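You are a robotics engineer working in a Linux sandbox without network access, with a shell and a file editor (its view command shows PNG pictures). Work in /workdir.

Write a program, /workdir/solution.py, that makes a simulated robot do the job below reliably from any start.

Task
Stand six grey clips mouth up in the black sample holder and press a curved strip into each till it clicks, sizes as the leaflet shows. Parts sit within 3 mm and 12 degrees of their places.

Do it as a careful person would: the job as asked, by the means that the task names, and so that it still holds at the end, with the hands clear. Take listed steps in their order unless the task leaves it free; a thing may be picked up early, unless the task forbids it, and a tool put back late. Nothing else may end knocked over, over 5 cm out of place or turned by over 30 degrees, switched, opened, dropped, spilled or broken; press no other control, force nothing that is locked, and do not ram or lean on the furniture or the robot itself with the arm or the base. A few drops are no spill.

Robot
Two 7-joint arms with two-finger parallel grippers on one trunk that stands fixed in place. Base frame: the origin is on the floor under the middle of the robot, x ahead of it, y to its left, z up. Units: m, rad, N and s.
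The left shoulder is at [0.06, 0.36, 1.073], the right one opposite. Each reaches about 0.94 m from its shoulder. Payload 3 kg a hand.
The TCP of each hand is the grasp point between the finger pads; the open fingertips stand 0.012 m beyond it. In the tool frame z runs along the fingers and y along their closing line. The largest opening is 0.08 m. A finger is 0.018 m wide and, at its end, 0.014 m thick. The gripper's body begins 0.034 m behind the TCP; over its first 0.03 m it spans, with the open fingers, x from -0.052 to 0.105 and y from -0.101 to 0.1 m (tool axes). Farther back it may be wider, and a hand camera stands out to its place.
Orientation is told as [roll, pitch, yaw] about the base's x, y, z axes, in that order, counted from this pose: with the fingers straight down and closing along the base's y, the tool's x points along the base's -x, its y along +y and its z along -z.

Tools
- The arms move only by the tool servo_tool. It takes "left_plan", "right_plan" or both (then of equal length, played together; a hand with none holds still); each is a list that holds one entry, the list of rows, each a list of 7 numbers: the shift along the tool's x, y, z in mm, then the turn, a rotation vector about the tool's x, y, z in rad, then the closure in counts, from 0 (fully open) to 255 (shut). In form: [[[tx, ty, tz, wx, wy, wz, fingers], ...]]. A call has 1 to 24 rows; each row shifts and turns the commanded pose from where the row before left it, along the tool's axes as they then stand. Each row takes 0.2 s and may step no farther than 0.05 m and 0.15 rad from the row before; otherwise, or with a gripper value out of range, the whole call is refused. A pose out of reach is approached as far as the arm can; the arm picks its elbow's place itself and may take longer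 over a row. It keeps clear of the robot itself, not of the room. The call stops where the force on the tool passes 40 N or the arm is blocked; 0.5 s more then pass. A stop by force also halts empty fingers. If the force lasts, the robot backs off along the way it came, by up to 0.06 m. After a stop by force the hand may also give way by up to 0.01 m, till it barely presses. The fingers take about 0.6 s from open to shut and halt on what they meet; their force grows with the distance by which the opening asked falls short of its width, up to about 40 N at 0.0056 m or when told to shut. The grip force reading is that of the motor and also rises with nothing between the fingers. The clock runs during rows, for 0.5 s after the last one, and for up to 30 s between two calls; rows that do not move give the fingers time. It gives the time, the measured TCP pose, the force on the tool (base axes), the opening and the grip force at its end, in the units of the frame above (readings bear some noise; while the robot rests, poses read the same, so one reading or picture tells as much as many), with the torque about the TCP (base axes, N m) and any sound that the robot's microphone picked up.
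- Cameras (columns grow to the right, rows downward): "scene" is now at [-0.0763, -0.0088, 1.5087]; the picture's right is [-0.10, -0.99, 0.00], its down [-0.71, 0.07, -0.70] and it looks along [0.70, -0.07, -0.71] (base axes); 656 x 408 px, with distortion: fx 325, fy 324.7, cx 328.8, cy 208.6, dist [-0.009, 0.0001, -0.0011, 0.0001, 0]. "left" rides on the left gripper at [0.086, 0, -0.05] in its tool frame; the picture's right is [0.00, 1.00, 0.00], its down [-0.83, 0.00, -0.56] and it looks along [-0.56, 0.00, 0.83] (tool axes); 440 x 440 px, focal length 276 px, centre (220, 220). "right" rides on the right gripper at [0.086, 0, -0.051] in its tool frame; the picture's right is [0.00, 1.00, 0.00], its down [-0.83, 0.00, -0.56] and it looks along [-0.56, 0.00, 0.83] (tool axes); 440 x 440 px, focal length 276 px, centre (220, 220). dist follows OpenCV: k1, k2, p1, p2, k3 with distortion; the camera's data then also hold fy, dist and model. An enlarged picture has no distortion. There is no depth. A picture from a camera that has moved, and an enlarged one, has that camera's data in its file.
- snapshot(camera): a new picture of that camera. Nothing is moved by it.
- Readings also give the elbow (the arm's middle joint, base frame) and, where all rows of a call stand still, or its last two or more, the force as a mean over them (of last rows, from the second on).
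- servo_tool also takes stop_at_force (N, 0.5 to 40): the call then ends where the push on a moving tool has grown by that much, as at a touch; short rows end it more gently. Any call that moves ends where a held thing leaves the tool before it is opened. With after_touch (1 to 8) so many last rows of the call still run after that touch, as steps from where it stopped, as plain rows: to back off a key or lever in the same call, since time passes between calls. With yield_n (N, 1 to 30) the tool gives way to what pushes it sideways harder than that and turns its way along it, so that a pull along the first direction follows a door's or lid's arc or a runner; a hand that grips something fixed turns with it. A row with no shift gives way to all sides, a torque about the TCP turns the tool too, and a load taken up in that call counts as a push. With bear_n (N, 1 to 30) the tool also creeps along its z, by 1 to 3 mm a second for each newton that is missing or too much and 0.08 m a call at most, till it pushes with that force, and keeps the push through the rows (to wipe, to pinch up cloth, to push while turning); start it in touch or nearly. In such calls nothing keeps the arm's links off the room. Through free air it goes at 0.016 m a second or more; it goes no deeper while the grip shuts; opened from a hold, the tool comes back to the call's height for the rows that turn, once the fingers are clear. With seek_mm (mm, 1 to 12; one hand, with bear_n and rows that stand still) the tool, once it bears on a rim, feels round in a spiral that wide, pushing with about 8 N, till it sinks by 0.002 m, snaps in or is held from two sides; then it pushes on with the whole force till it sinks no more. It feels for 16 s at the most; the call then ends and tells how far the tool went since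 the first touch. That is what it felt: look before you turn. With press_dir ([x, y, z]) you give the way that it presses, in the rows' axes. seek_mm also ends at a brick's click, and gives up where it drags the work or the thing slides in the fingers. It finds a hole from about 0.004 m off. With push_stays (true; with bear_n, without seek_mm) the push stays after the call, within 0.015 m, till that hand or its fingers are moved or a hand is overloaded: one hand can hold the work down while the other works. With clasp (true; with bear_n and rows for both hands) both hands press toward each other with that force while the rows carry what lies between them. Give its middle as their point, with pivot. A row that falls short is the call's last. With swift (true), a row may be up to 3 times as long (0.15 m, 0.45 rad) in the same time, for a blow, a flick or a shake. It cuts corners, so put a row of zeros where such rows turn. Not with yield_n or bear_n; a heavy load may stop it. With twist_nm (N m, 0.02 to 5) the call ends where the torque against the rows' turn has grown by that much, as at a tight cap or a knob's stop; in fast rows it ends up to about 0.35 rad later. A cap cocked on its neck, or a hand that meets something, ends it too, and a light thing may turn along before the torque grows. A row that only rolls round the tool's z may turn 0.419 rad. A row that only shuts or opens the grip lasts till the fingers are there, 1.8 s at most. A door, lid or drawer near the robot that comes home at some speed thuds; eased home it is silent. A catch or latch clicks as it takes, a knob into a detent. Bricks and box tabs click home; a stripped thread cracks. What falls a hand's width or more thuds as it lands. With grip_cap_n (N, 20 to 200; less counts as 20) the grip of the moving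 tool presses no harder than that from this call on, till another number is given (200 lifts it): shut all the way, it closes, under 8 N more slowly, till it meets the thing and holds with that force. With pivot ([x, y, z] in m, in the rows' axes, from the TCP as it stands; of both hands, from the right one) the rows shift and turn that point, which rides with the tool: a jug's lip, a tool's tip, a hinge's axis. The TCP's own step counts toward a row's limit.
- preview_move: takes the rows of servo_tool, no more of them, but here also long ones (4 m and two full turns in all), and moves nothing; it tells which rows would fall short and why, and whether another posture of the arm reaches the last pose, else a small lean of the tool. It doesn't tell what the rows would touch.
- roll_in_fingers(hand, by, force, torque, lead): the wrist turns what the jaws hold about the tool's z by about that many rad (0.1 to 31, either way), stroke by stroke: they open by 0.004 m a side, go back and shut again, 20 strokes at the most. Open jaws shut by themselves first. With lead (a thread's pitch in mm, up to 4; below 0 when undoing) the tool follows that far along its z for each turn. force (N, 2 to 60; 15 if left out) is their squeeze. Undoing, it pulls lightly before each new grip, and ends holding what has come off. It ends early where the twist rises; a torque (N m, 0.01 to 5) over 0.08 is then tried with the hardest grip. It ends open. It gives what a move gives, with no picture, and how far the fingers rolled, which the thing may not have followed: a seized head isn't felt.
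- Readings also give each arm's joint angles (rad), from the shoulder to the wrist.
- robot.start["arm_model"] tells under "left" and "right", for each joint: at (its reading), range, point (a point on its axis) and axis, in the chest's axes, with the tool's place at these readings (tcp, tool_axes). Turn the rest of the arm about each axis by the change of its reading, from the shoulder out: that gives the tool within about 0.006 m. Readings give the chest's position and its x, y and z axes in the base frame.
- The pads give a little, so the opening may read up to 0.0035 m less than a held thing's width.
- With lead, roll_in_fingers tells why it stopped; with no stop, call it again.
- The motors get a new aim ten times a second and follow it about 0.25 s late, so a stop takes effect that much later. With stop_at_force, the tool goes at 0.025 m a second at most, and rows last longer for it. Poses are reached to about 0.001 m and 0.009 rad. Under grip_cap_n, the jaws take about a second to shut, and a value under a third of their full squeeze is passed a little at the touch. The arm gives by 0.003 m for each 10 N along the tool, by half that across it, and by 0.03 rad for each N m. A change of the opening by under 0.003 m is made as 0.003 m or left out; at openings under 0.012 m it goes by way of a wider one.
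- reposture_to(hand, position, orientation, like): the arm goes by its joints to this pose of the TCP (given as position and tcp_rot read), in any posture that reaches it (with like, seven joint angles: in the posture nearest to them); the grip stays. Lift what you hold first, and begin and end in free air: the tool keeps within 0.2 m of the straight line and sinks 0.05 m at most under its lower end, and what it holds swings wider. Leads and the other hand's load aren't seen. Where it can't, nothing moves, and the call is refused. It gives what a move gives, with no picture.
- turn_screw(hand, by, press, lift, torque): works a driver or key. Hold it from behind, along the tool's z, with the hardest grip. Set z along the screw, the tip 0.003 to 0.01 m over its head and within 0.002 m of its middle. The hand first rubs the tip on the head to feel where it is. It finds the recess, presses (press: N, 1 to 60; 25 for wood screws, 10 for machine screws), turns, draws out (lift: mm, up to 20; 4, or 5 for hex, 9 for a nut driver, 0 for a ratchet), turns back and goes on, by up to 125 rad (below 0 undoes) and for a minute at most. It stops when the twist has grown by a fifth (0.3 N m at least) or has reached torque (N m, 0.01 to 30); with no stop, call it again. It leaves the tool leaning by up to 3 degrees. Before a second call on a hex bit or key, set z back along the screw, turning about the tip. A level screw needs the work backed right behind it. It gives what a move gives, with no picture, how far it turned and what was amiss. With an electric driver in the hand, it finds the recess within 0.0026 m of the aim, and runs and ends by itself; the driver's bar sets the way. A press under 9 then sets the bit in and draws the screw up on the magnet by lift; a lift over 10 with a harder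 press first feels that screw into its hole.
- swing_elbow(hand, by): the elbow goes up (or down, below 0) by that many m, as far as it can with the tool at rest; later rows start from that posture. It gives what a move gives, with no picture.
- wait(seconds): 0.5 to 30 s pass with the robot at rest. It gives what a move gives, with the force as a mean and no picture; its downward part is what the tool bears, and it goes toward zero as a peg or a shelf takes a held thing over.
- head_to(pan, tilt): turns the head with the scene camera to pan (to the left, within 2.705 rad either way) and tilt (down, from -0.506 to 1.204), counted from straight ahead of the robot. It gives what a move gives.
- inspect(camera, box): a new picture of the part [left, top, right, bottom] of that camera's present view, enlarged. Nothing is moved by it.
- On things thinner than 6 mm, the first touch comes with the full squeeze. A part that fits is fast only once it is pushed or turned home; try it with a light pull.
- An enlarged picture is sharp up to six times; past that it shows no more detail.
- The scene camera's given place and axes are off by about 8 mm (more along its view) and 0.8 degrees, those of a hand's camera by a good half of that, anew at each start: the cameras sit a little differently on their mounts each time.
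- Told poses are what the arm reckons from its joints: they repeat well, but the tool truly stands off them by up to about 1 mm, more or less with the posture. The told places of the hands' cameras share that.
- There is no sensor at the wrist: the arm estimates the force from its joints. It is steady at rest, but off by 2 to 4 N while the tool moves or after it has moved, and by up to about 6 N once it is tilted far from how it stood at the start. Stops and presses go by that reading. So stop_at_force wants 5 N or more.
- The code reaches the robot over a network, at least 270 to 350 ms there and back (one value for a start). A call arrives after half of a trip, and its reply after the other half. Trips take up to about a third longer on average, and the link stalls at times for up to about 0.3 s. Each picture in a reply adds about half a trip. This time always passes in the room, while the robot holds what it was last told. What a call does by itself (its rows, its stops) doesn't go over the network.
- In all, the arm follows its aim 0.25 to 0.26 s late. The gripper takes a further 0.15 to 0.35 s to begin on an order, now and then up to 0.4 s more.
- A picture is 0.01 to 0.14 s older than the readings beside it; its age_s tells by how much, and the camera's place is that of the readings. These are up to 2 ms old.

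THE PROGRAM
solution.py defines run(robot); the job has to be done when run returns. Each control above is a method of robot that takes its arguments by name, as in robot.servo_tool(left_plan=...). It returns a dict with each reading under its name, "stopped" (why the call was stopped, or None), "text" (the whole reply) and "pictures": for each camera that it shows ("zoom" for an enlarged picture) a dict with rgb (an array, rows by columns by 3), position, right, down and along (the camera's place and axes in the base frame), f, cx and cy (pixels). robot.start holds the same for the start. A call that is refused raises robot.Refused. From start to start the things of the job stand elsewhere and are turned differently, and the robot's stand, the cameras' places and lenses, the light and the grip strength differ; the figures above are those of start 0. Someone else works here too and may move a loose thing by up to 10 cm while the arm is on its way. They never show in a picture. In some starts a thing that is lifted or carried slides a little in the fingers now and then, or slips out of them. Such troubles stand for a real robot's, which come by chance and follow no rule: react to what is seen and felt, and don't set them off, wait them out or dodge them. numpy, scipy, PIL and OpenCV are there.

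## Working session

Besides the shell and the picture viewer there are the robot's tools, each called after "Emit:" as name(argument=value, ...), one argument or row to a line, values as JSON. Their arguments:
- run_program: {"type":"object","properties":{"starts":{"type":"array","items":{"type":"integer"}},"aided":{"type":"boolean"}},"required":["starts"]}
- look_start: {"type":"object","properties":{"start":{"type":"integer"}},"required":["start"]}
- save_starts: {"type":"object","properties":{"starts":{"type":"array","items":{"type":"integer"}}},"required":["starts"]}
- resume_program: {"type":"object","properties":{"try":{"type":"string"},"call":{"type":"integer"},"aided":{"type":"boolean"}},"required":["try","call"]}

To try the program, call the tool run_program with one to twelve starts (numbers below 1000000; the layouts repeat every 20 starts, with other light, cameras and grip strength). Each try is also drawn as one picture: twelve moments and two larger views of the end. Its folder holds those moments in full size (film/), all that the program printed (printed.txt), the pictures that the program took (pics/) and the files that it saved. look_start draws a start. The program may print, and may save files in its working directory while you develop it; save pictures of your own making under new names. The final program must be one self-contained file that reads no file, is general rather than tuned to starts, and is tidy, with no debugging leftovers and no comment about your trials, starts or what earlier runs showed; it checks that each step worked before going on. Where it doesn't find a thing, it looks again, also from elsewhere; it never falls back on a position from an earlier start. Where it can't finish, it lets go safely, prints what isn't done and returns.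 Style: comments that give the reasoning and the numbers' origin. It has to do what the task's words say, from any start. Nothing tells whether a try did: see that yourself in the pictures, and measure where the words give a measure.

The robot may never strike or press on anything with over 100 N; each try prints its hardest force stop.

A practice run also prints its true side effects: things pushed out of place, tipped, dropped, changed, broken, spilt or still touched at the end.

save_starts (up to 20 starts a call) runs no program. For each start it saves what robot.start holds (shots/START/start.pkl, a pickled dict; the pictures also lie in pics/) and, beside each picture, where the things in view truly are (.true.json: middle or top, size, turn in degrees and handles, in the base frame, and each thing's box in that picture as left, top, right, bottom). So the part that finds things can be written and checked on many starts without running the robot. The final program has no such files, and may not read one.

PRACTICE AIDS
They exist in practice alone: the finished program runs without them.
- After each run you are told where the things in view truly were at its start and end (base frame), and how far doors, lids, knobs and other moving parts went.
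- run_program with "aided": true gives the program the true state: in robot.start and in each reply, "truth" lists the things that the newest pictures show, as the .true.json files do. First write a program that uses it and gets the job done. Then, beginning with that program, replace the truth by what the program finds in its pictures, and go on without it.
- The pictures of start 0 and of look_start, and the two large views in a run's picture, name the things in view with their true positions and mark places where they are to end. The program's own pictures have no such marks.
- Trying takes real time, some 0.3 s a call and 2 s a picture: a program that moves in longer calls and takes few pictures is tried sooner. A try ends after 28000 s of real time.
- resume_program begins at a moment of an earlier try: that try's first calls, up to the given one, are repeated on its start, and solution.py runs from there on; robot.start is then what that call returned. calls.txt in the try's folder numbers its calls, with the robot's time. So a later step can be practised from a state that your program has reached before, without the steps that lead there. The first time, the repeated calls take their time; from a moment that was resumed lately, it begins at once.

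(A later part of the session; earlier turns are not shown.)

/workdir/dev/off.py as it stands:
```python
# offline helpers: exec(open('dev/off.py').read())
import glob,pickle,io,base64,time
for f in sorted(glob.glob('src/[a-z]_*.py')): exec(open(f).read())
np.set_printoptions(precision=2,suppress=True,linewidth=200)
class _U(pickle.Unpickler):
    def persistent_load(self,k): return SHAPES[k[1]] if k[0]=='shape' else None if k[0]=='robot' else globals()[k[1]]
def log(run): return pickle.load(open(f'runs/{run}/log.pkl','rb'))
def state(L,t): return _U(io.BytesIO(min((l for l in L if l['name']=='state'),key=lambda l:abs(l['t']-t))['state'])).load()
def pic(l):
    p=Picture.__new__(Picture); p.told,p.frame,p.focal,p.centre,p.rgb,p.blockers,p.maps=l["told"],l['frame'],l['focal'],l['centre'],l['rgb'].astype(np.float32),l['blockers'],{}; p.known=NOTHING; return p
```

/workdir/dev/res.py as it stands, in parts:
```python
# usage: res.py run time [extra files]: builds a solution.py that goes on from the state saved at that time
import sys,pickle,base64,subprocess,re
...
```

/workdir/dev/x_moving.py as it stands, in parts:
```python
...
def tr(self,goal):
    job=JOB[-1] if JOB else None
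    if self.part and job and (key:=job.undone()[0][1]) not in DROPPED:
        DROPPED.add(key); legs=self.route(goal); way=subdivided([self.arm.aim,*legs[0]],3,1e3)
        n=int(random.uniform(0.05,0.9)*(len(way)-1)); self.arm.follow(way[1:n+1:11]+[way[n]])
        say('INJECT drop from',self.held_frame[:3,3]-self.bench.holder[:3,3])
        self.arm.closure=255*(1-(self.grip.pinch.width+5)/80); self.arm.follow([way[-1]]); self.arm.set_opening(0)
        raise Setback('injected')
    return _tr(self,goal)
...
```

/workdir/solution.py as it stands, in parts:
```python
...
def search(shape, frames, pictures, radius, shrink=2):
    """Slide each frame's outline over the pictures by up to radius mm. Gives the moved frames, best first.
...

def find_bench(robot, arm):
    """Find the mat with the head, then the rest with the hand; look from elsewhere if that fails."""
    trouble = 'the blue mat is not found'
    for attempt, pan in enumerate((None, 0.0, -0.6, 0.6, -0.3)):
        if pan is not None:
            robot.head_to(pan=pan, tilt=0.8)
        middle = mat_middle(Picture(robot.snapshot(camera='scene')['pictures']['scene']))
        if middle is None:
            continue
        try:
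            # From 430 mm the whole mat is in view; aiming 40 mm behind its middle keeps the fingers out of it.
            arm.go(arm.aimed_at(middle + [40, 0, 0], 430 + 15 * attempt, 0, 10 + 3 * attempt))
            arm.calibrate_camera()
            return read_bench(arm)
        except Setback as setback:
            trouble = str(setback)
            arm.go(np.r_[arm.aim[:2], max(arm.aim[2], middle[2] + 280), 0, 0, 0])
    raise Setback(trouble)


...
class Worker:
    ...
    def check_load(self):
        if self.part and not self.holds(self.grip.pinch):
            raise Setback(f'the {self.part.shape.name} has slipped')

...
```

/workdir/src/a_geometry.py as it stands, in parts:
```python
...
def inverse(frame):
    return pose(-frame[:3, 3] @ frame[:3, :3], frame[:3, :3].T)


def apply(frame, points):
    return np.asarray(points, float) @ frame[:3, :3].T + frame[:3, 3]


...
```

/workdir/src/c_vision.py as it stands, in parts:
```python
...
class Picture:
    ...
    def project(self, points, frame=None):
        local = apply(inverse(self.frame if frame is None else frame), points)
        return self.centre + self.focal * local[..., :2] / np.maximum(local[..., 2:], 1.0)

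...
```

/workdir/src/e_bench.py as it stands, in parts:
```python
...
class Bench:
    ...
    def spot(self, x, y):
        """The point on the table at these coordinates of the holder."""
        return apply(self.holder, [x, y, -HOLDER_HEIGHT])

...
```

View /workdir/runs/044_start72/film.png

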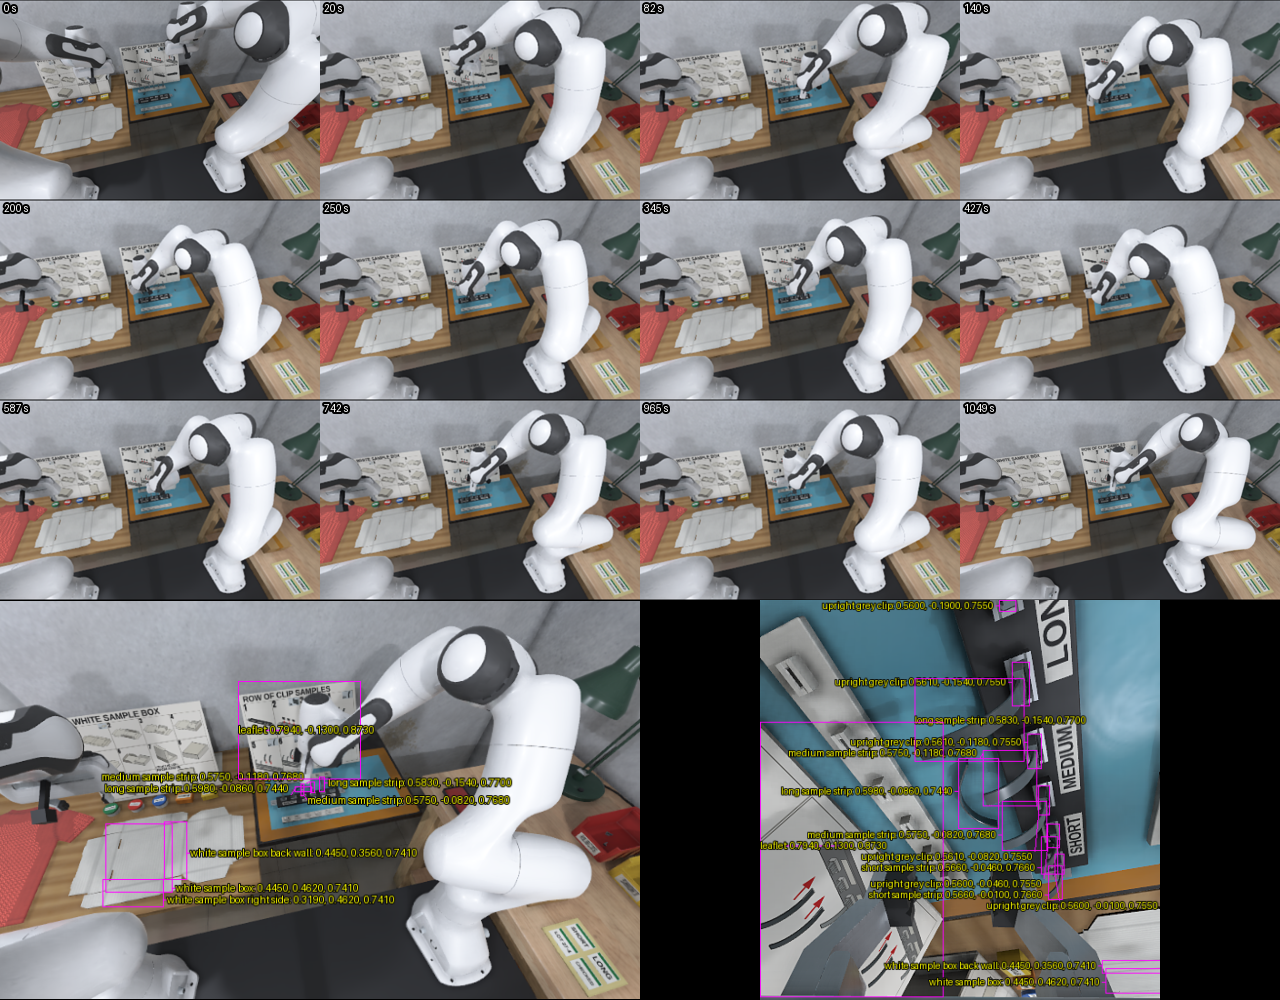

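```bash
cd /workdir; cat > /tmp/s.py <<'E'
import glob,re,numpy as np
np.set_printoptions(precision=0,suppress=True)
def vec(s): return np.array(list(map(float,s.split())))
rows=[]
for f in sorted(glob.glob('runs/0[2-4]*/out.txt')):
    L=open(f).read().split('\n'); src=open(f.replace('out.txt','solution.py')).read()
    inj='INJECT' in src
    h=[re.search(r'-> \[([^\]]*)\]',l) for l in L if 'find_bench' in l]
    if not h or not h[0]: continue
    H=vec(h[0].group(1)); picks={'clip':0,'strip':0}; kind=None; sl=[]
    for i,l in enumerate(L):
        if '== STEP' in l: kind='clip' if 'clip' in l else 'strip'
        if ' pick -> ' in l and kind: picks[kind]+=1
        p=None
        if 'INJECT drop from' in l: p=vec(re.search(r'\[([^\]]*)\]',l).group(1))+[0,0,8]; tag='inj'
        elif 'STOP' in l and 'held thing left' in l and not any('INJECT' in x for x in L[max(0,i-3):i]): p=vec(re.search(r'\[([^\]]*)\]',l).group(1))-H+[0,0,8-(13 if kind=='clip' else 28)]; tag='real'; sl.append(kind)
        elif 'SETBACK' in l and 'has slipped' in l and not inj: sl.append(kind+'?')
        if p is not None:
            e=next((x for x in L[i:] if ' examine -> ' in x and '=> None' not in x),None)
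            q=vec(re.search(r' at \[([^\]]*)\]',e).group(1))-H if e else np.full(3,np.nan)
            rows.append((p[2],tag,kind,f.split('/')[1],p,q,np.linalg.norm((q-p)[:2])))
    if not inj: print(f.split('/')[1],picks,sl)
for r in sorted(rows,key=lambda r:r[0]): print(*r[1:6],'%.0f'%r[6])
E
python3 /tmp/s.py
```

```text
020_start1 {'clip': 0, 'strip': 0} []
020_start3 {'clip': 0, 'strip': 0} [None]
022_start1 {'clip': 0, 'strip': 0} []
023_start1 {'clip': 8, 'strip': 9} []
025_start2 {'clip': 13, 'strip': 6} ['clip']
025_start4 {'clip': 8, 'strip': 6} []
025_start6 {'clip': 8, 'strip': 6} []
025_start9 {'clip': 8, 'strip': 0} ['clip', 'clip?']
029_start14 {'clip': 8, 'strip': 6} []
029_start15 {'clip': 8, 'strip': 6} []
029_start18 {'clip': 10, 'strip': 6} ['clip', 'clip']
029_start19 {'clip': 9, 'strip': 6} []
029_start9 {'clip': 12, 'strip': 0} []
030_start0 {'clip': 10, 'strip': 6} ['clip']
030_start3 {'clip': 9, 'strip': 6} ['clip']
030_start5 {'clip': 7, 'strip': 6} ['clip']
030_start7 {'clip': 6, 'strip': 6} []
030_start8 {'clip': 7, 'strip': 6} []
030_start9 {'clip': 8, 'strip': 6} []
040_start41 {'clip': 8, 'strip': 6} []
040_start50 {'clip': 9, 'strip': 6} ['clip']
040_start52 {'clip': 6, 'strip': 6} []
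040_start53 {'clip': 8, 'strip': 6} []
040_start56 {'clip': 13, 'strip': 6} ['clip', 'clip', 'clip']
040_start57 {'clip': 6, 'strip': 6} []
042_start60 {'clip': 10, 'strip': 6} ['clip']
042_start62 {'clip': 11, 'strip': 6} ['clip?']
042_start63 {'clip': 6, 'strip': 6} []
042_start64 {'clip': 8, 'strip': 6} []
042_start72 {'clip': 12, 'strip': 6} ['clip', 'clip']
042_start79 {'clip': 8, 'strip': 0} ['clip', 'clip']
044_start62 {'clip': 10, 'strip': 6} []
044_start72 {'clip': 6, 'strip': 6} ['strip']
044_start79 {'clip': 11, 'strip': 0} ['clip', 'clip']
044_start99 {'clip': 9, 'strip': 6} []
inj clip 041_start2 [-67. 152.  14.] [-86. 143.  -1.] 22
inj clip 041_start3 [-70. 135.  14.] [-78. 133.  -6.] 8
inj clip 041_start3 [-24. 166.  15.] [-37. 158.  -6.] 15
inj clip 041_start4 [-127.  -33.   19.] [-119.  -24.   -1.] 13
real clip 025_start9 [ 21. 186.  20.] [ 21. 183.  -1.] 3
inj clip 041_start3 [ -44. -147.   20.] [ -39. -110.   -1.] 37
inj clip 041_start5 [-84.  71.  20.] [-43.  71.  -6.] 41
inj clip 041_start2 [-123.   95.   21.] [-120.   95.   -6.] 4
inj clip 041_start2 [-46. -45.  21.] [-45. -39.  -1.] 7
real clip 042_start79 [ -29. -150.   21.] [ -41. -111.   -6.] 41
inj clip 041_start5 [-47.  47.  23.] [-52.  49.  -6.] 5
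inj clip 041_start4 [ 28. 141.  24.] [ 24. 133.  -6.] 9
real None 020_start3 [ -0. -90.  24.] [-14. -89.   7.] 14
real clip 044_start79 [-37. -36.  24.] [-58. -98.  -6.] 65
inj clip 041_start5 [-96. 143.  24.] [-96. 137.  -6.] 6
inj clip 041_start2 [-80. 143.  24.] [-122.  138.   -1.] 43
real clip 035_start10 [-18. -57.  26.] [-22. -67.   7.] 10
real clip 041_start5 [-66.  72.  27.] [-54. 104.  -6.] 35
real clip 030_start0 [-36. -35.  27.] [-63.  25.  -6.] 66
real clip 035_start10 [-42. -41.  27.] [-50. -26.  -6.] 17
real clip 041_start5 [-71.  48.  28.] [-38.  57.  -6.] 34
real clip 040_start56 [-16.  55.  28.] [-35.  53.   2.] 19
real clip 025_start2 [-72.  93.  28.] [-84. 127.  -6.] 35
real clip 042_start79 [-32. -23.  28.] [-64. -89.  -6.] 73
real clip 029_start18 [ -43. -142.   28.] [ -52. -144.   -6.] 9
inj clip 041_start4 [-52. -24.  29.] [-58. -40.  -6.] 16
inj clip 041_start2 [ 33. -14.  29.] [ 37. -26.  -6.] 13
real clip 035_start10 [-86. -87.  30.] [  -9. -145.   -4.] 96
inj clip 041_start4 [  9. 129.  30.] [ 27. 134.  -6.] 19
inj clip 041_start2 [  50. -222.   30.] [  45. -206.   -1.] 17
real clip 029_start18 [ -43. -142.   32.] [ -52. -144.   -6.] 9
inj clip 041_start5 [35. 27. 35.] [-43.  71.  -6.] 89
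inj clip 041_start4 [  5. -46.  35.] [-53. -31.  -6.] 60
inj clip 041_start5 [-9. 72. 35.] [ 9. 67.  4.] 19
inj clip 041_start3 [  60. -104.   35.] [  45. -109.   -6.] 16
inj clip 041_start4 [ -16. -140.   35.] [ -16. -108.    7.] 32
real clip 035_start10 [ 0. 88. 35.] [-3. 88. 13.] 3
inj clip 041_start3 [  2. 106.  36.] [-66. 125.  -6.] 70
inj clip 041_start3 [43. -6. 36.] [24. 50. -1.] 60
real clip 030_start5 [ 0. 91. 39.] [-50.  91.  -1.] 50
real clip 042_start60 [  1. -91.  40.] [ 17. -88.   2.] 15
real clip 042_start72 [-16.  57.  42.] [  2. -20.  -3.] 78
real clip 040_start56 [-21. -68.  42.] [-44. -62.  -6.] 24
real clip 040_start50 [29. 76. 42.] [ 60. 141.  -1.] 72
real clip 042_start72 [-17.  92.  43.] [-66.  55.  -3.] 61
real clip 030_start3 [ 14. -77.  43.] [ 52. -88.  -1.] 40
real clip 040_start56 [ 47. 123.  44.] [ 56. 167.  -6.] 45
inj clip 041_start5 [-81. 132.  45.] [-89. 143.  -6.] 14
real strip 044_start72 [ 17. -41.  67.] [40. 14. -4.] 60
real clip 044_start79 [-117.  -64.   97.] [nan nan nan] nan
```

```bash
cd /workdir; cat > /tmp/t.py <<'E'
exec(open('dev/off.py').read())
L=log('044_start79'); j=state(L,351.3); b=j.bench
print(b.limits, apply(inverse(b.holder),b.fixtures[:,0])[[0,11,18]])
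E=[l for l in L if l['name'] in('read_bench',)][:1]+[l for l in L if l['name']=='survey' and l['t']>351][:8]
ims=[]
for l in [E[0],E[4],E[8]]:
    p=pic(l); im=l['rgb'].copy()
    for y in (190,215,240,265):
        for x in range(-160,141,20):
            u=p.project(b.spot(x,y)); cv2.circle(im,(int(u[0]),int(u[1])),1,(255,0,0),-1)
    ims.append(cv2.resize(im,(640,640)))
cv2.imwrite('pics/m.png',np.hstack(ims)[...,::-1])
E
python3 /tmp/t.py
```

```text
[[-158.   -369.5 ]
 [ 137.98  190.64]] [[ -3.     0.    -4.  ]
 [-85.28   0.21  -5.  ]
 [ 94.78  -0.76  -5.  ]]
```

View /workdir/pics/m.png

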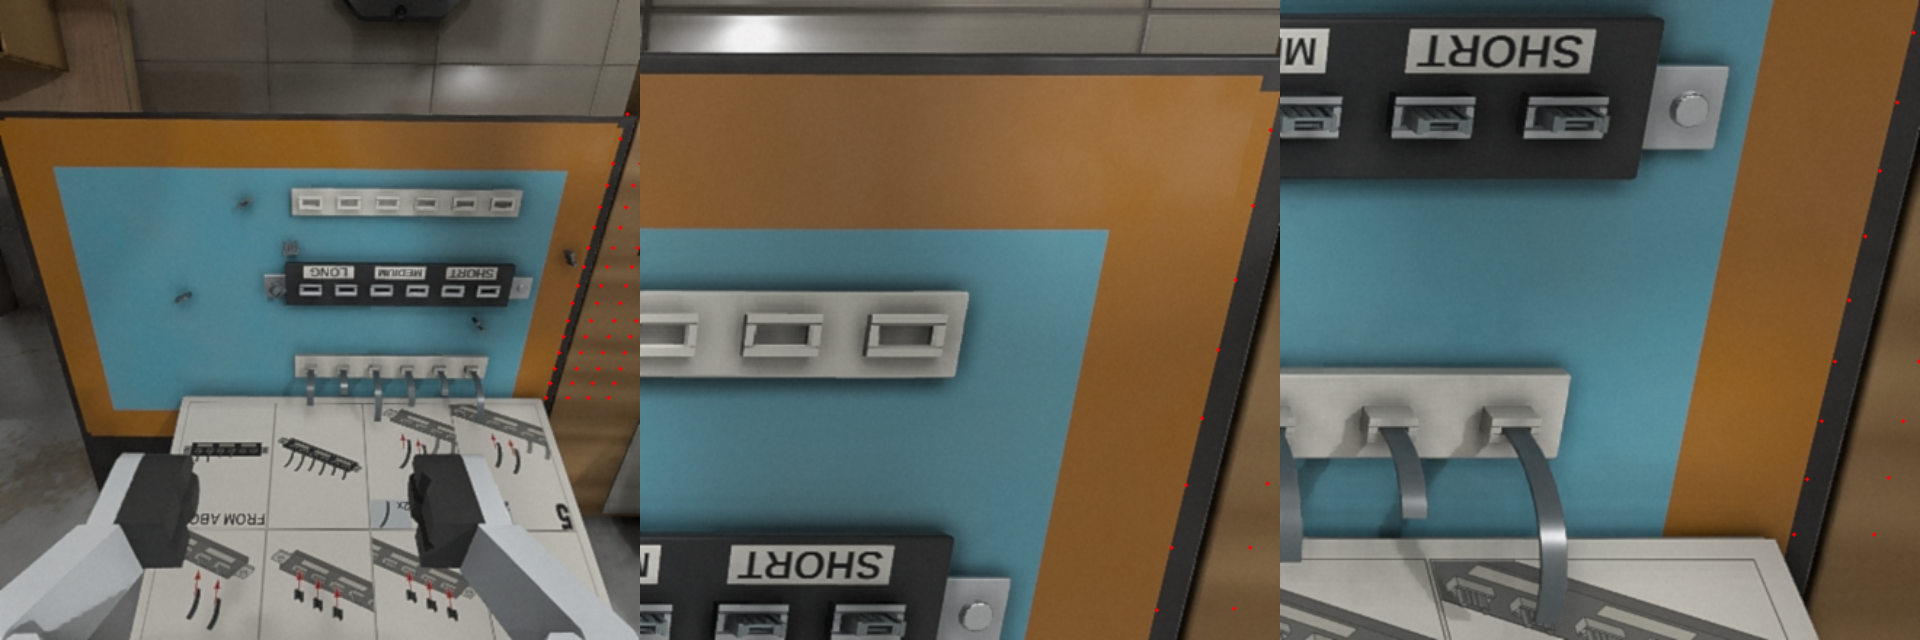

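```bash
cd /workdir; ls src dev; wc -l src/*; cat src/a_*.py src/b_*.py
```

```text
dev:
cal14.pkl
cases.pkl
clipx.pkl
dbg.py
e1.py
e10.py
e11.py
e12.py
e13.py
e2.py
e3.py
e4.py
e5.py
e6.py
e7.py
e8.py
e9.py
fk.py
ik.py
lib0.py
lib1.py
lint.py
m1.py
m10.py
m11.py
m12.py
m13.py
m14.py
m15.py
m16.py
m2.py
m3.py
m4.py
m5.py
m6.py
m7.py
m8.py
m9.py
mont.py
o.sh
off.py
p_lean.py
p_strip.py
res.py
show.py
sub.py
sum.sh
t1.py
t2.py
t3.py
v1.py
v10.py
v11.py
v12.py
v13.py
v14.py
v15.py
v16.py
v17.py
v18.py
v19.py
v2.py
v20.py
v3.py
v4.py
v5.py
v6.py
v7.py
v8.py
v9.py
vis0.py
wrap.py
x0.npy
x_drop.py
x_moving.py
x_reach.py

src:
a_geometry.py
b_shapes.py
c_vision.py
d_arm.py
e_bench.py
f_worker.py
g_survey.py
h_plan.py
i_job.py
  161 src/a_geometry.py
  165 src/b_shapes.py
  236 src/c_vision.py
  178 src/d_arm.py
  208 src/e_bench.py
  186 src/f_worker.py
  164 src/g_survey.py
  155 src/h_plan.py
  278 src/i_job.py
 1731 total
"""Stand six clips in the sample holder and press a curved strip into each.

The right arm does the work. The head camera finds the mat; the hand camera finds the holder, the racks and the
parts, by fitting their edges in enlarged pictures. The parts go together with half a millimetre of play or less,
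which is under the arm's and the camera's errors. So a held part is measured against its socket in one picture,
its height is taken by touch, and the last bit of the way is felt.

Each step is checked by the grip's width, by a picture or by the click. After a setback the parts are looked for
anew, and one that has fallen over is tipped back by quarter turns.

Lengths are in mm, angles in degrees and forces in N. Frames are told in the robot's base frame.
"""

import collections
import contextlib
import copy
import heapq
import itertools

import cv2
import numpy as np
from scipy.spatial.transform import Rotation

UP = np.array([0.0, 0.0, 1.0])


class Setback(Exception):
    """A step has not worked. It may work after a fresh look."""


# ---------------------------------------------------------------------------
# Poses: 4 x 4 matrices
# ---------------------------------------------------------------------------

def pose(position=(0, 0, 0), rotation=np.eye(3)):
    frame = np.eye(4)
    frame[:3, :3], frame[:3, 3] = rotation, position
    return frame


def turn(x=0.0, y=0.0, z=0.0):
    """The rotation matrix of a rotation vector in degrees."""
    return cv2.Rodrigues(np.radians(np.array([x, y, z], float)))[0]


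def inverse(frame):
    return pose(-frame[:3, 3] @ frame[:3, :3], frame[:3, :3].T)


def apply(frame, points):
    return np.asarray(points, float) @ frame[:3, :3].T + frame[:3, 3]


def nudged(frame, change):
    """The frame shifted along and turned about its own axes by six numbers."""
    return frame @ pose(change[:3], turn(*change[3:]))


def turned(frame, pivot, angles):
    """The frame turned about a point by a rotation vector, both in its own axes."""
    return frame @ pose(pivot, turn(*angles)) @ pose(-pivot)


def raised(frame, height):
    return pose(height * UP) @ frame


def difference(frame, other):
    """The six numbers that nudge frame onto other."""
    change = inverse(frame) @ other
    return np.r_[change[:3, 3], Rotation.from_matrix(change[:3, :3]).as_rotvec(degrees=True)]


def angle_between(frame, other):
    return np.linalg.norm(difference(frame, other)[3:])


def unit(vectors):
    return vectors / np.maximum(np.linalg.norm(vectors, axis=-1, keepdims=True), 1e-9)


def heading(vector):
    return np.degrees(np.arctan2(vector[1], vector[0]))


def wrapped(angle):
    return (angle + 180) % 360 - 180


def robust_solve(residuals, start, spread, noise, rounds=3):
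    """Gauss-Newton with Cauchy weights, so that stray edges hardly count. The spread ties each unknown to zero."""
    values, spread = np.array(start, float), np.asarray(spread, float)
    steps = np.eye(len(values)) * 0.01
    for _ in range(rounds):
        errors = residuals(values)
        slopes = np.column_stack([(residuals(values + step) - errors) / 0.01 for step in steps])
        scale = max(noise, 1.5 * np.median(abs(errors)))  # the median's estimate of a standard deviation
        weighted = slopes.T / (scale ** 2 + errors ** 2)
        values -= np.linalg.solve(weighted @ slopes + np.diag(spread ** -2),
                                  weighted @ errors + values / spread ** 2)
    return values


# ---------------------------------------------------------------------------
# Solids: arrays of boxes, each box as its middle and three half edges
# ---------------------------------------------------------------------------

def boxes(*spans):
    """The solid of boxes that span (x0, x1, y0, y1, z0, z1)."""
    limits = np.array(spans, float).reshape(-1, 3, 2)
    halves = abs(limits[..., 1] - limits[..., 0]) / 2
    return np.concatenate([limits.mean(2)[:, None], halves[:, :, None] * np.eye(3)], axis=1)


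NOTHING = boxes()


def placed(frame, solid):
    moved = solid @ frame[:3, :3].T
    moved[:, 0] += frame[:3, 3]
    return moved


def grown(solid, margin):
    return np.concatenate([solid[:, :1], solid[:, 1:] + margin * unit(solid[:, 1:])], axis=1)


def corners(solid):
    return solid[:, :1] + np.array(list(itertools.product((-1, 1), repeat=3))) @ solid[:, 1:]


def box_coordinates(points, solid):
    """Each point in each box's own measure, which runs from -1 to 1 inside the box. The axes are [xyz, box, point]."""
    scaled = (solid[:, 1:] / (solid[:, 1:] ** 2).sum(2, keepdims=True)).transpose(1, 0, 2)
    return scaled @ points.T - (scaled * solid[:, 0]).sum(2, keepdims=True)


def inside(points, solid):
    return (abs(box_coordinates(points, solid)) < 1).all(0).any(0)


def in_sight(points, eye, solid):
    """Which points are seen from the eye past the solid (the slab test). Grazing it by 0.03 mm hides nothing."""
    start = box_coordinates(points, solid).astype(np.float32)
    slowness = 1 / (box_coordinates(eye[None], solid).astype(np.float32) - start + np.float32(1e-9))
    centre, half = -start * slowness, abs(slowness)
    crossed = np.minimum((centre + half).min(0), 1) - np.maximum((centre - half).max(0), 0)
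    return crossed.max(0, initial=0) * np.linalg.norm(eye - points, axis=1) < 0.03


def clearance(one, other, enough=12.0):
    """The least gap between two solids, up to enough, by their separating axes; it errs on the low side."""
    apart = abs(one[:, None, 0] - other[:, 0]) - abs(one[:, None, 1:]).sum(2) - abs(other[:, 1:]).sum(1)
    near, close = np.nonzero(apart.max(2) < enough)
    a, b = one[near], other[close]
    crossed = np.cross(a[:, 1:, None], b[:, None, 1:]).reshape(-1, 9, 3)
    axes = unit(np.concatenate([a[:, 1:], b[:, 1:], crossed], axis=1))
    spans = abs(np.concatenate([a[:, :1] - b[:, :1], a[:, 1:], b[:, 1:]], axis=1) @ axes.transpose(0, 2, 1))
    return (spans[:, 0] - spans[:, 1:].sum(1)).max(1).min(initial=enough)


# ---------------------------------------------------------------------------
# The things' shapes, measured in enlarged pictures from several sides
# ---------------------------------------------------------------------------

# A way to grip a part: the closing line, the width, points (one per square mm) that the pads can press on,
# and how far up from the fingertips the hold must reach.
Pinch = collections.namedtuple('Pinch', 'line width touch depth', defaults=[2.0])


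class Shape:
    """Points and tangents along a thing's edges, and the solid that it fills."""

    def __init__(self, points, tangents, solid=NOTHING):
        self.points, self.tangents, self.solid, self.hull = points, tangents, solid, solid
        self.middle = (points.min(0) + points.max(0)) / 2
        self.radius = np.linalg.norm(points - self.middle, axis=1).max()

    def edges(self, eye):
        seen = in_sight(self.points, eye, self.solid)
        return self.points[seen], self.tangents[seen]


def along_lines(lines, spacing):
    """Points and tangents along the (start, end) lines."""
    points, tangents = [], []
    for start, end in np.array(lines, float):
        count = max(1, int(np.linalg.norm(end - start) / spacing))
        points.append(start + np.outer((np.arange(count) + 0.5) / count, end - start))
        tangents.append(np.tile(unit(end - start), (count, 1)))
    return np.vstack(points), np.vstack(tangents)


def box_edges(spacing, *spans):
    """Points, tangents and solid of boxes put together. An edge has one or three quarters round it filled."""
    solid, signs = boxes(*spans), list(itertools.product((-1, 1), repeat=2))
    lines = []
    for box, axis, (a, b) in itertools.product(solid, range(3), signs):
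        half, second, third = np.roll(box[1:], axis, axis=0)
        lines.append(box[0] + a * second + b * third + [-half, half])
    points, tangents = along_lines(lines, spacing)
    filled = sum(inside(points + 0.07 * (a * np.roll(tangents, 1, 1) + b * np.roll(tangents, 2, 1)), solid)
                 for a, b in signs)
    return points[filled % 2 == 1], tangents[filled % 2 == 1], solid


def mirrored(*spans):
    return [span for x0, x1, *rest in spans for span in ((x0, x1, *rest), (-x1, -x0, *rest))]


class ClipShape(Shape):
    """The origin is under the foot, x runs along the clip, z up to its mouth; the slotted face looks to -y.

    Clips and strips both have:
      pinches     the ways to grip it; the first is the one to fit it with
      grip_point  where the pads sit for that
      free_foot   how much must stay bare under the fingers: the socket's or the clip's height, and a gap
      twist       how far it may turn between the pads
      rests       (quarter turns still needed, side up) for each way in which it can lie
      fall        how far it may be let fall onto a rest
      flips       the turns after which it looks nearly the same
    """

    name, size = 'clip', np.array([14.4, 4.4, 13.9])
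    grip_point, free_foot, twist, fall = np.array([0, 0, 13.5]), 7.3, 20, 0.0
    rests = [(0, UP), *[(1, side * axis) for axis in np.eye(3)[:2] for side in (-1, 1)], (2, -UP)]
    flips = [turn(y=quarters) @ turn(z=half) for quarters in range(0, 360, 90) for half in (0, 180)][1:]

    def __init__(self):
        super().__init__(*box_edges(
            0.5,
            *mirrored((5.87, 7.2, -2.2, 2.2, 0, 13.9),           # end posts
                      (3.85, 4.6, -1.72, 1.72, 0.55, 13.35),     # guides of the strip
                      (4.6, 5.87, -1.63, 1.63, 0.17, 1.43),      # bridges between them
                      (4.6, 5.87, -1.63, 1.63, 12.47, 13.73),
                      (2.17, 3.85, -1.72, -0.95, 1.94, 11.96)),  # outer ribs
            (-1.23, 1.23, -1.72, -0.95, 1.94, 11.96),            # middle rib
            (-3.85, 3.85, -1.72, -0.95, 11.96, 13.22),           # bars over and under the slots
            (-3.85, 3.85, -1.72, -0.95, 0.68, 1.94),
            (-3.85, 3.85, -0.95, 1.72, 0.68, 1.46),              # floor
            (-3.85, 3.85, 0.95, 1.72, 4.7, 9.77)))               # band across the back
        self.hull = boxes((-7.2, 7.2, -2.2, 2.2, 0, 13.9))
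        cells = np.mgrid[-6.5:7, -1.5:2, 0.45:13.9].reshape(3, -1).T
        self.pinches = [Pinch(-axis, width, np.unique(cells + np.outer((self.middle - cells) @ axis, axis), axis=0))
                        for axis, width in zip(np.eye(3), self.size)]


class StripShape(Shape):
    """A straight foot and an arc. The origin is at the foot's end, z runs up it, the arc bends to +x.

    Lying with its arch up, it can be gripped for fitting at once. Lying on its arch, the pads reach below it
    once it is turned, so it has to fall the last bit.
    """

    WIDTH, THICKNESS, STRAIGHT, BEVEL = 7.4, 1.2, 12.0, 0.3
    grip_point, free_foot, twist, fall = np.array([2.2, 0, 22.0]), 15.8, 0, 10.0

    def __init__(self, name, bend_radius, sweep):
        self.name, self.bend_radius = name, bend_radius
        self.length = self.STRAIGHT + bend_radius * np.radians(sweep)
        middle, tangent, normal = self.profile((np.arange(8) + 0.5) / 8 * self.length)
        side = np.array([0.0, 1.0, 0.0])
        across = np.tile(side * self.WIDTH / 2, (8, 1))
        super().__init__(np.vstack([middle + across, middle - across]), np.vstack([tangent, tangent]),
                         np.stack([middle, normal * self.THICKNESS / 2, across, tangent * self.length / 16], 1))
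        line = self.profile(np.linspace(0, self.length, int(2 * self.length)))[0]
        chord, bulge = line[-1], np.cross(unit(line[-1]), side)
        # By its edges; or, once it has fallen on an edge, from end to end or by the faces of its foot.
        self.pinches = [Pinch(side, self.WIDTH, line),
                        Pinch(unit(chord), np.linalg.norm(chord) + 0.8,
                              chord / 2 + np.outer(np.linspace(-3.6, 3.6, 24), side), 4.0),
                        Pinch(np.array([1.0, 0, 0]), self.THICKNESS, np.mgrid[0:1, -3:4, 0.5:12].reshape(3, -1).T)]
        self.rests = [(0, bulge), (1, side), (1, -side), (2, -bulge)]
        self.flips = [turn(*180 * bulge)]

    def profile(self, lengths):
        """The middle line's points, tangents and outward normals at lengths from the foot."""
        bend = np.maximum(lengths - self.STRAIGHT, 0) / self.bend_radius
        sin, cos, zero = np.sin(bend), np.cos(bend), np.zeros_like(bend)
        rise = np.minimum(lengths, self.STRAIGHT) + self.bend_radius * sin
        return np.c_[self.bend_radius * (1 - cos), zero, rise], np.c_[sin, zero, cos], np.c_[-cos, zero, sin]

    def edges(self, eye):
        """The outline from the eye: the outermost corners of each cross section and of both ends."""
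        half_width, half_thick, across = self.WIDTH / 2, self.THICKNESS / 2, np.array([0.0, 1.0, 0.0])
        middle, tangent, normal = self.profile(np.arange(0.6, self.length - 0.5, 0.5))
        corners = np.array([(a * (half_width - cut), b * (half_thick - self.BEVEL + cut))
                            for a in (-1, 1) for b in (-1, 1) for cut in (0, self.BEVEL)])
        section = corners[None, :, :1] * across + corners[None, :, 1:] * normal[:, None]
        sideways = np.einsum('ijk,ik->ij', section, np.cross(tangent, eye - middle))
        rows = np.arange(len(middle))
        points = [middle + section[rows, pick(sideways, axis=1)] for pick in (np.argmin, np.argmax)]
        tangents = [tangent, tangent]
        for end, way, face, outward in zip(*self.profile(np.array([0, self.length])), (-1, 1)):
            side = -np.sign((eye - end) @ face) * np.sign((eye - end) @ way * outward)
            points.append(end + side * half_thick * face + np.outer(np.linspace(-2.8, 2.8, 16), across))
            tangents.append(np.tile(across, (16, 1)))
        return np.vstack(points), np.vstack(tangents)


CLIP = ClipShape()
STRIPS = [StripShape('short strip', 22.5, 66), StripShape('medium strip', 27.7, 80),
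          StripShape('long strip', 33.8, 98)]
SHAPES = [CLIP, *STRIPS]

# Holder and racks: the origin is on top of the plate amid the row of six, y runs along the row.
# The holder has a tab at each end, and its hull takes in the screw heads on them.
ROW = 90.0 - 36.0 * np.arange(6)
HOLDER_HEIGHT, RACK_HEIGHT, SOCKET_HEIGHT = 8.0, 6.0, 5.8
SOCKETS = [(-5.6, 5.6, y - 10.6, y + 10.6, 0, SOCKET_HEIGHT) for y in ROW]
SOCKET = Shape(*box_edges(0.7, (-5.6, 5.6, -10.6, 10.6, 0, SOCKET_HEIGHT)))
HOLDER = Shape(*box_edges(2.0, (-25.5, 19.5, -116, 116, -HOLDER_HEIGHT, 0), *SOCKETS,
                          (-12, 12, 116, 139, -HOLDER_HEIGHT, -4), (-12, 12, -139, -116, -HOLDER_HEIGHT, -4)))
HOLDER.hull = np.vstack([HOLDER.solid, boxes((-4.7, 4.7, 124, 134, -4, 0), (-4.7, 4.7, -134, -124, -4, 0))])
CLIP_RACK = Shape(*box_edges(2.0, (-12, 12, -108, 108, -RACK_HEIGHT, 0), *SOCKETS))
STRIP_RACK = Shape(*box_edges(2.0, (-14, 14, -108.5, 108.5, -RACK_HEIGHT, 0),
                              *[(-4, 4, y - 7.3, y + 7.3, 0, 7) for y in ROW]))


def resting(shape, up, spot):
    """The frame of a part that rests on the spot with this side up."""
    rotation = Rotation.align_vectors([UP], [up])[0].as_matrix()
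    middle = rotation @ shape.middle
    return pose(spot - [middle[0], middle[1], (corners(shape.hull) @ up).min()], rotation)
```

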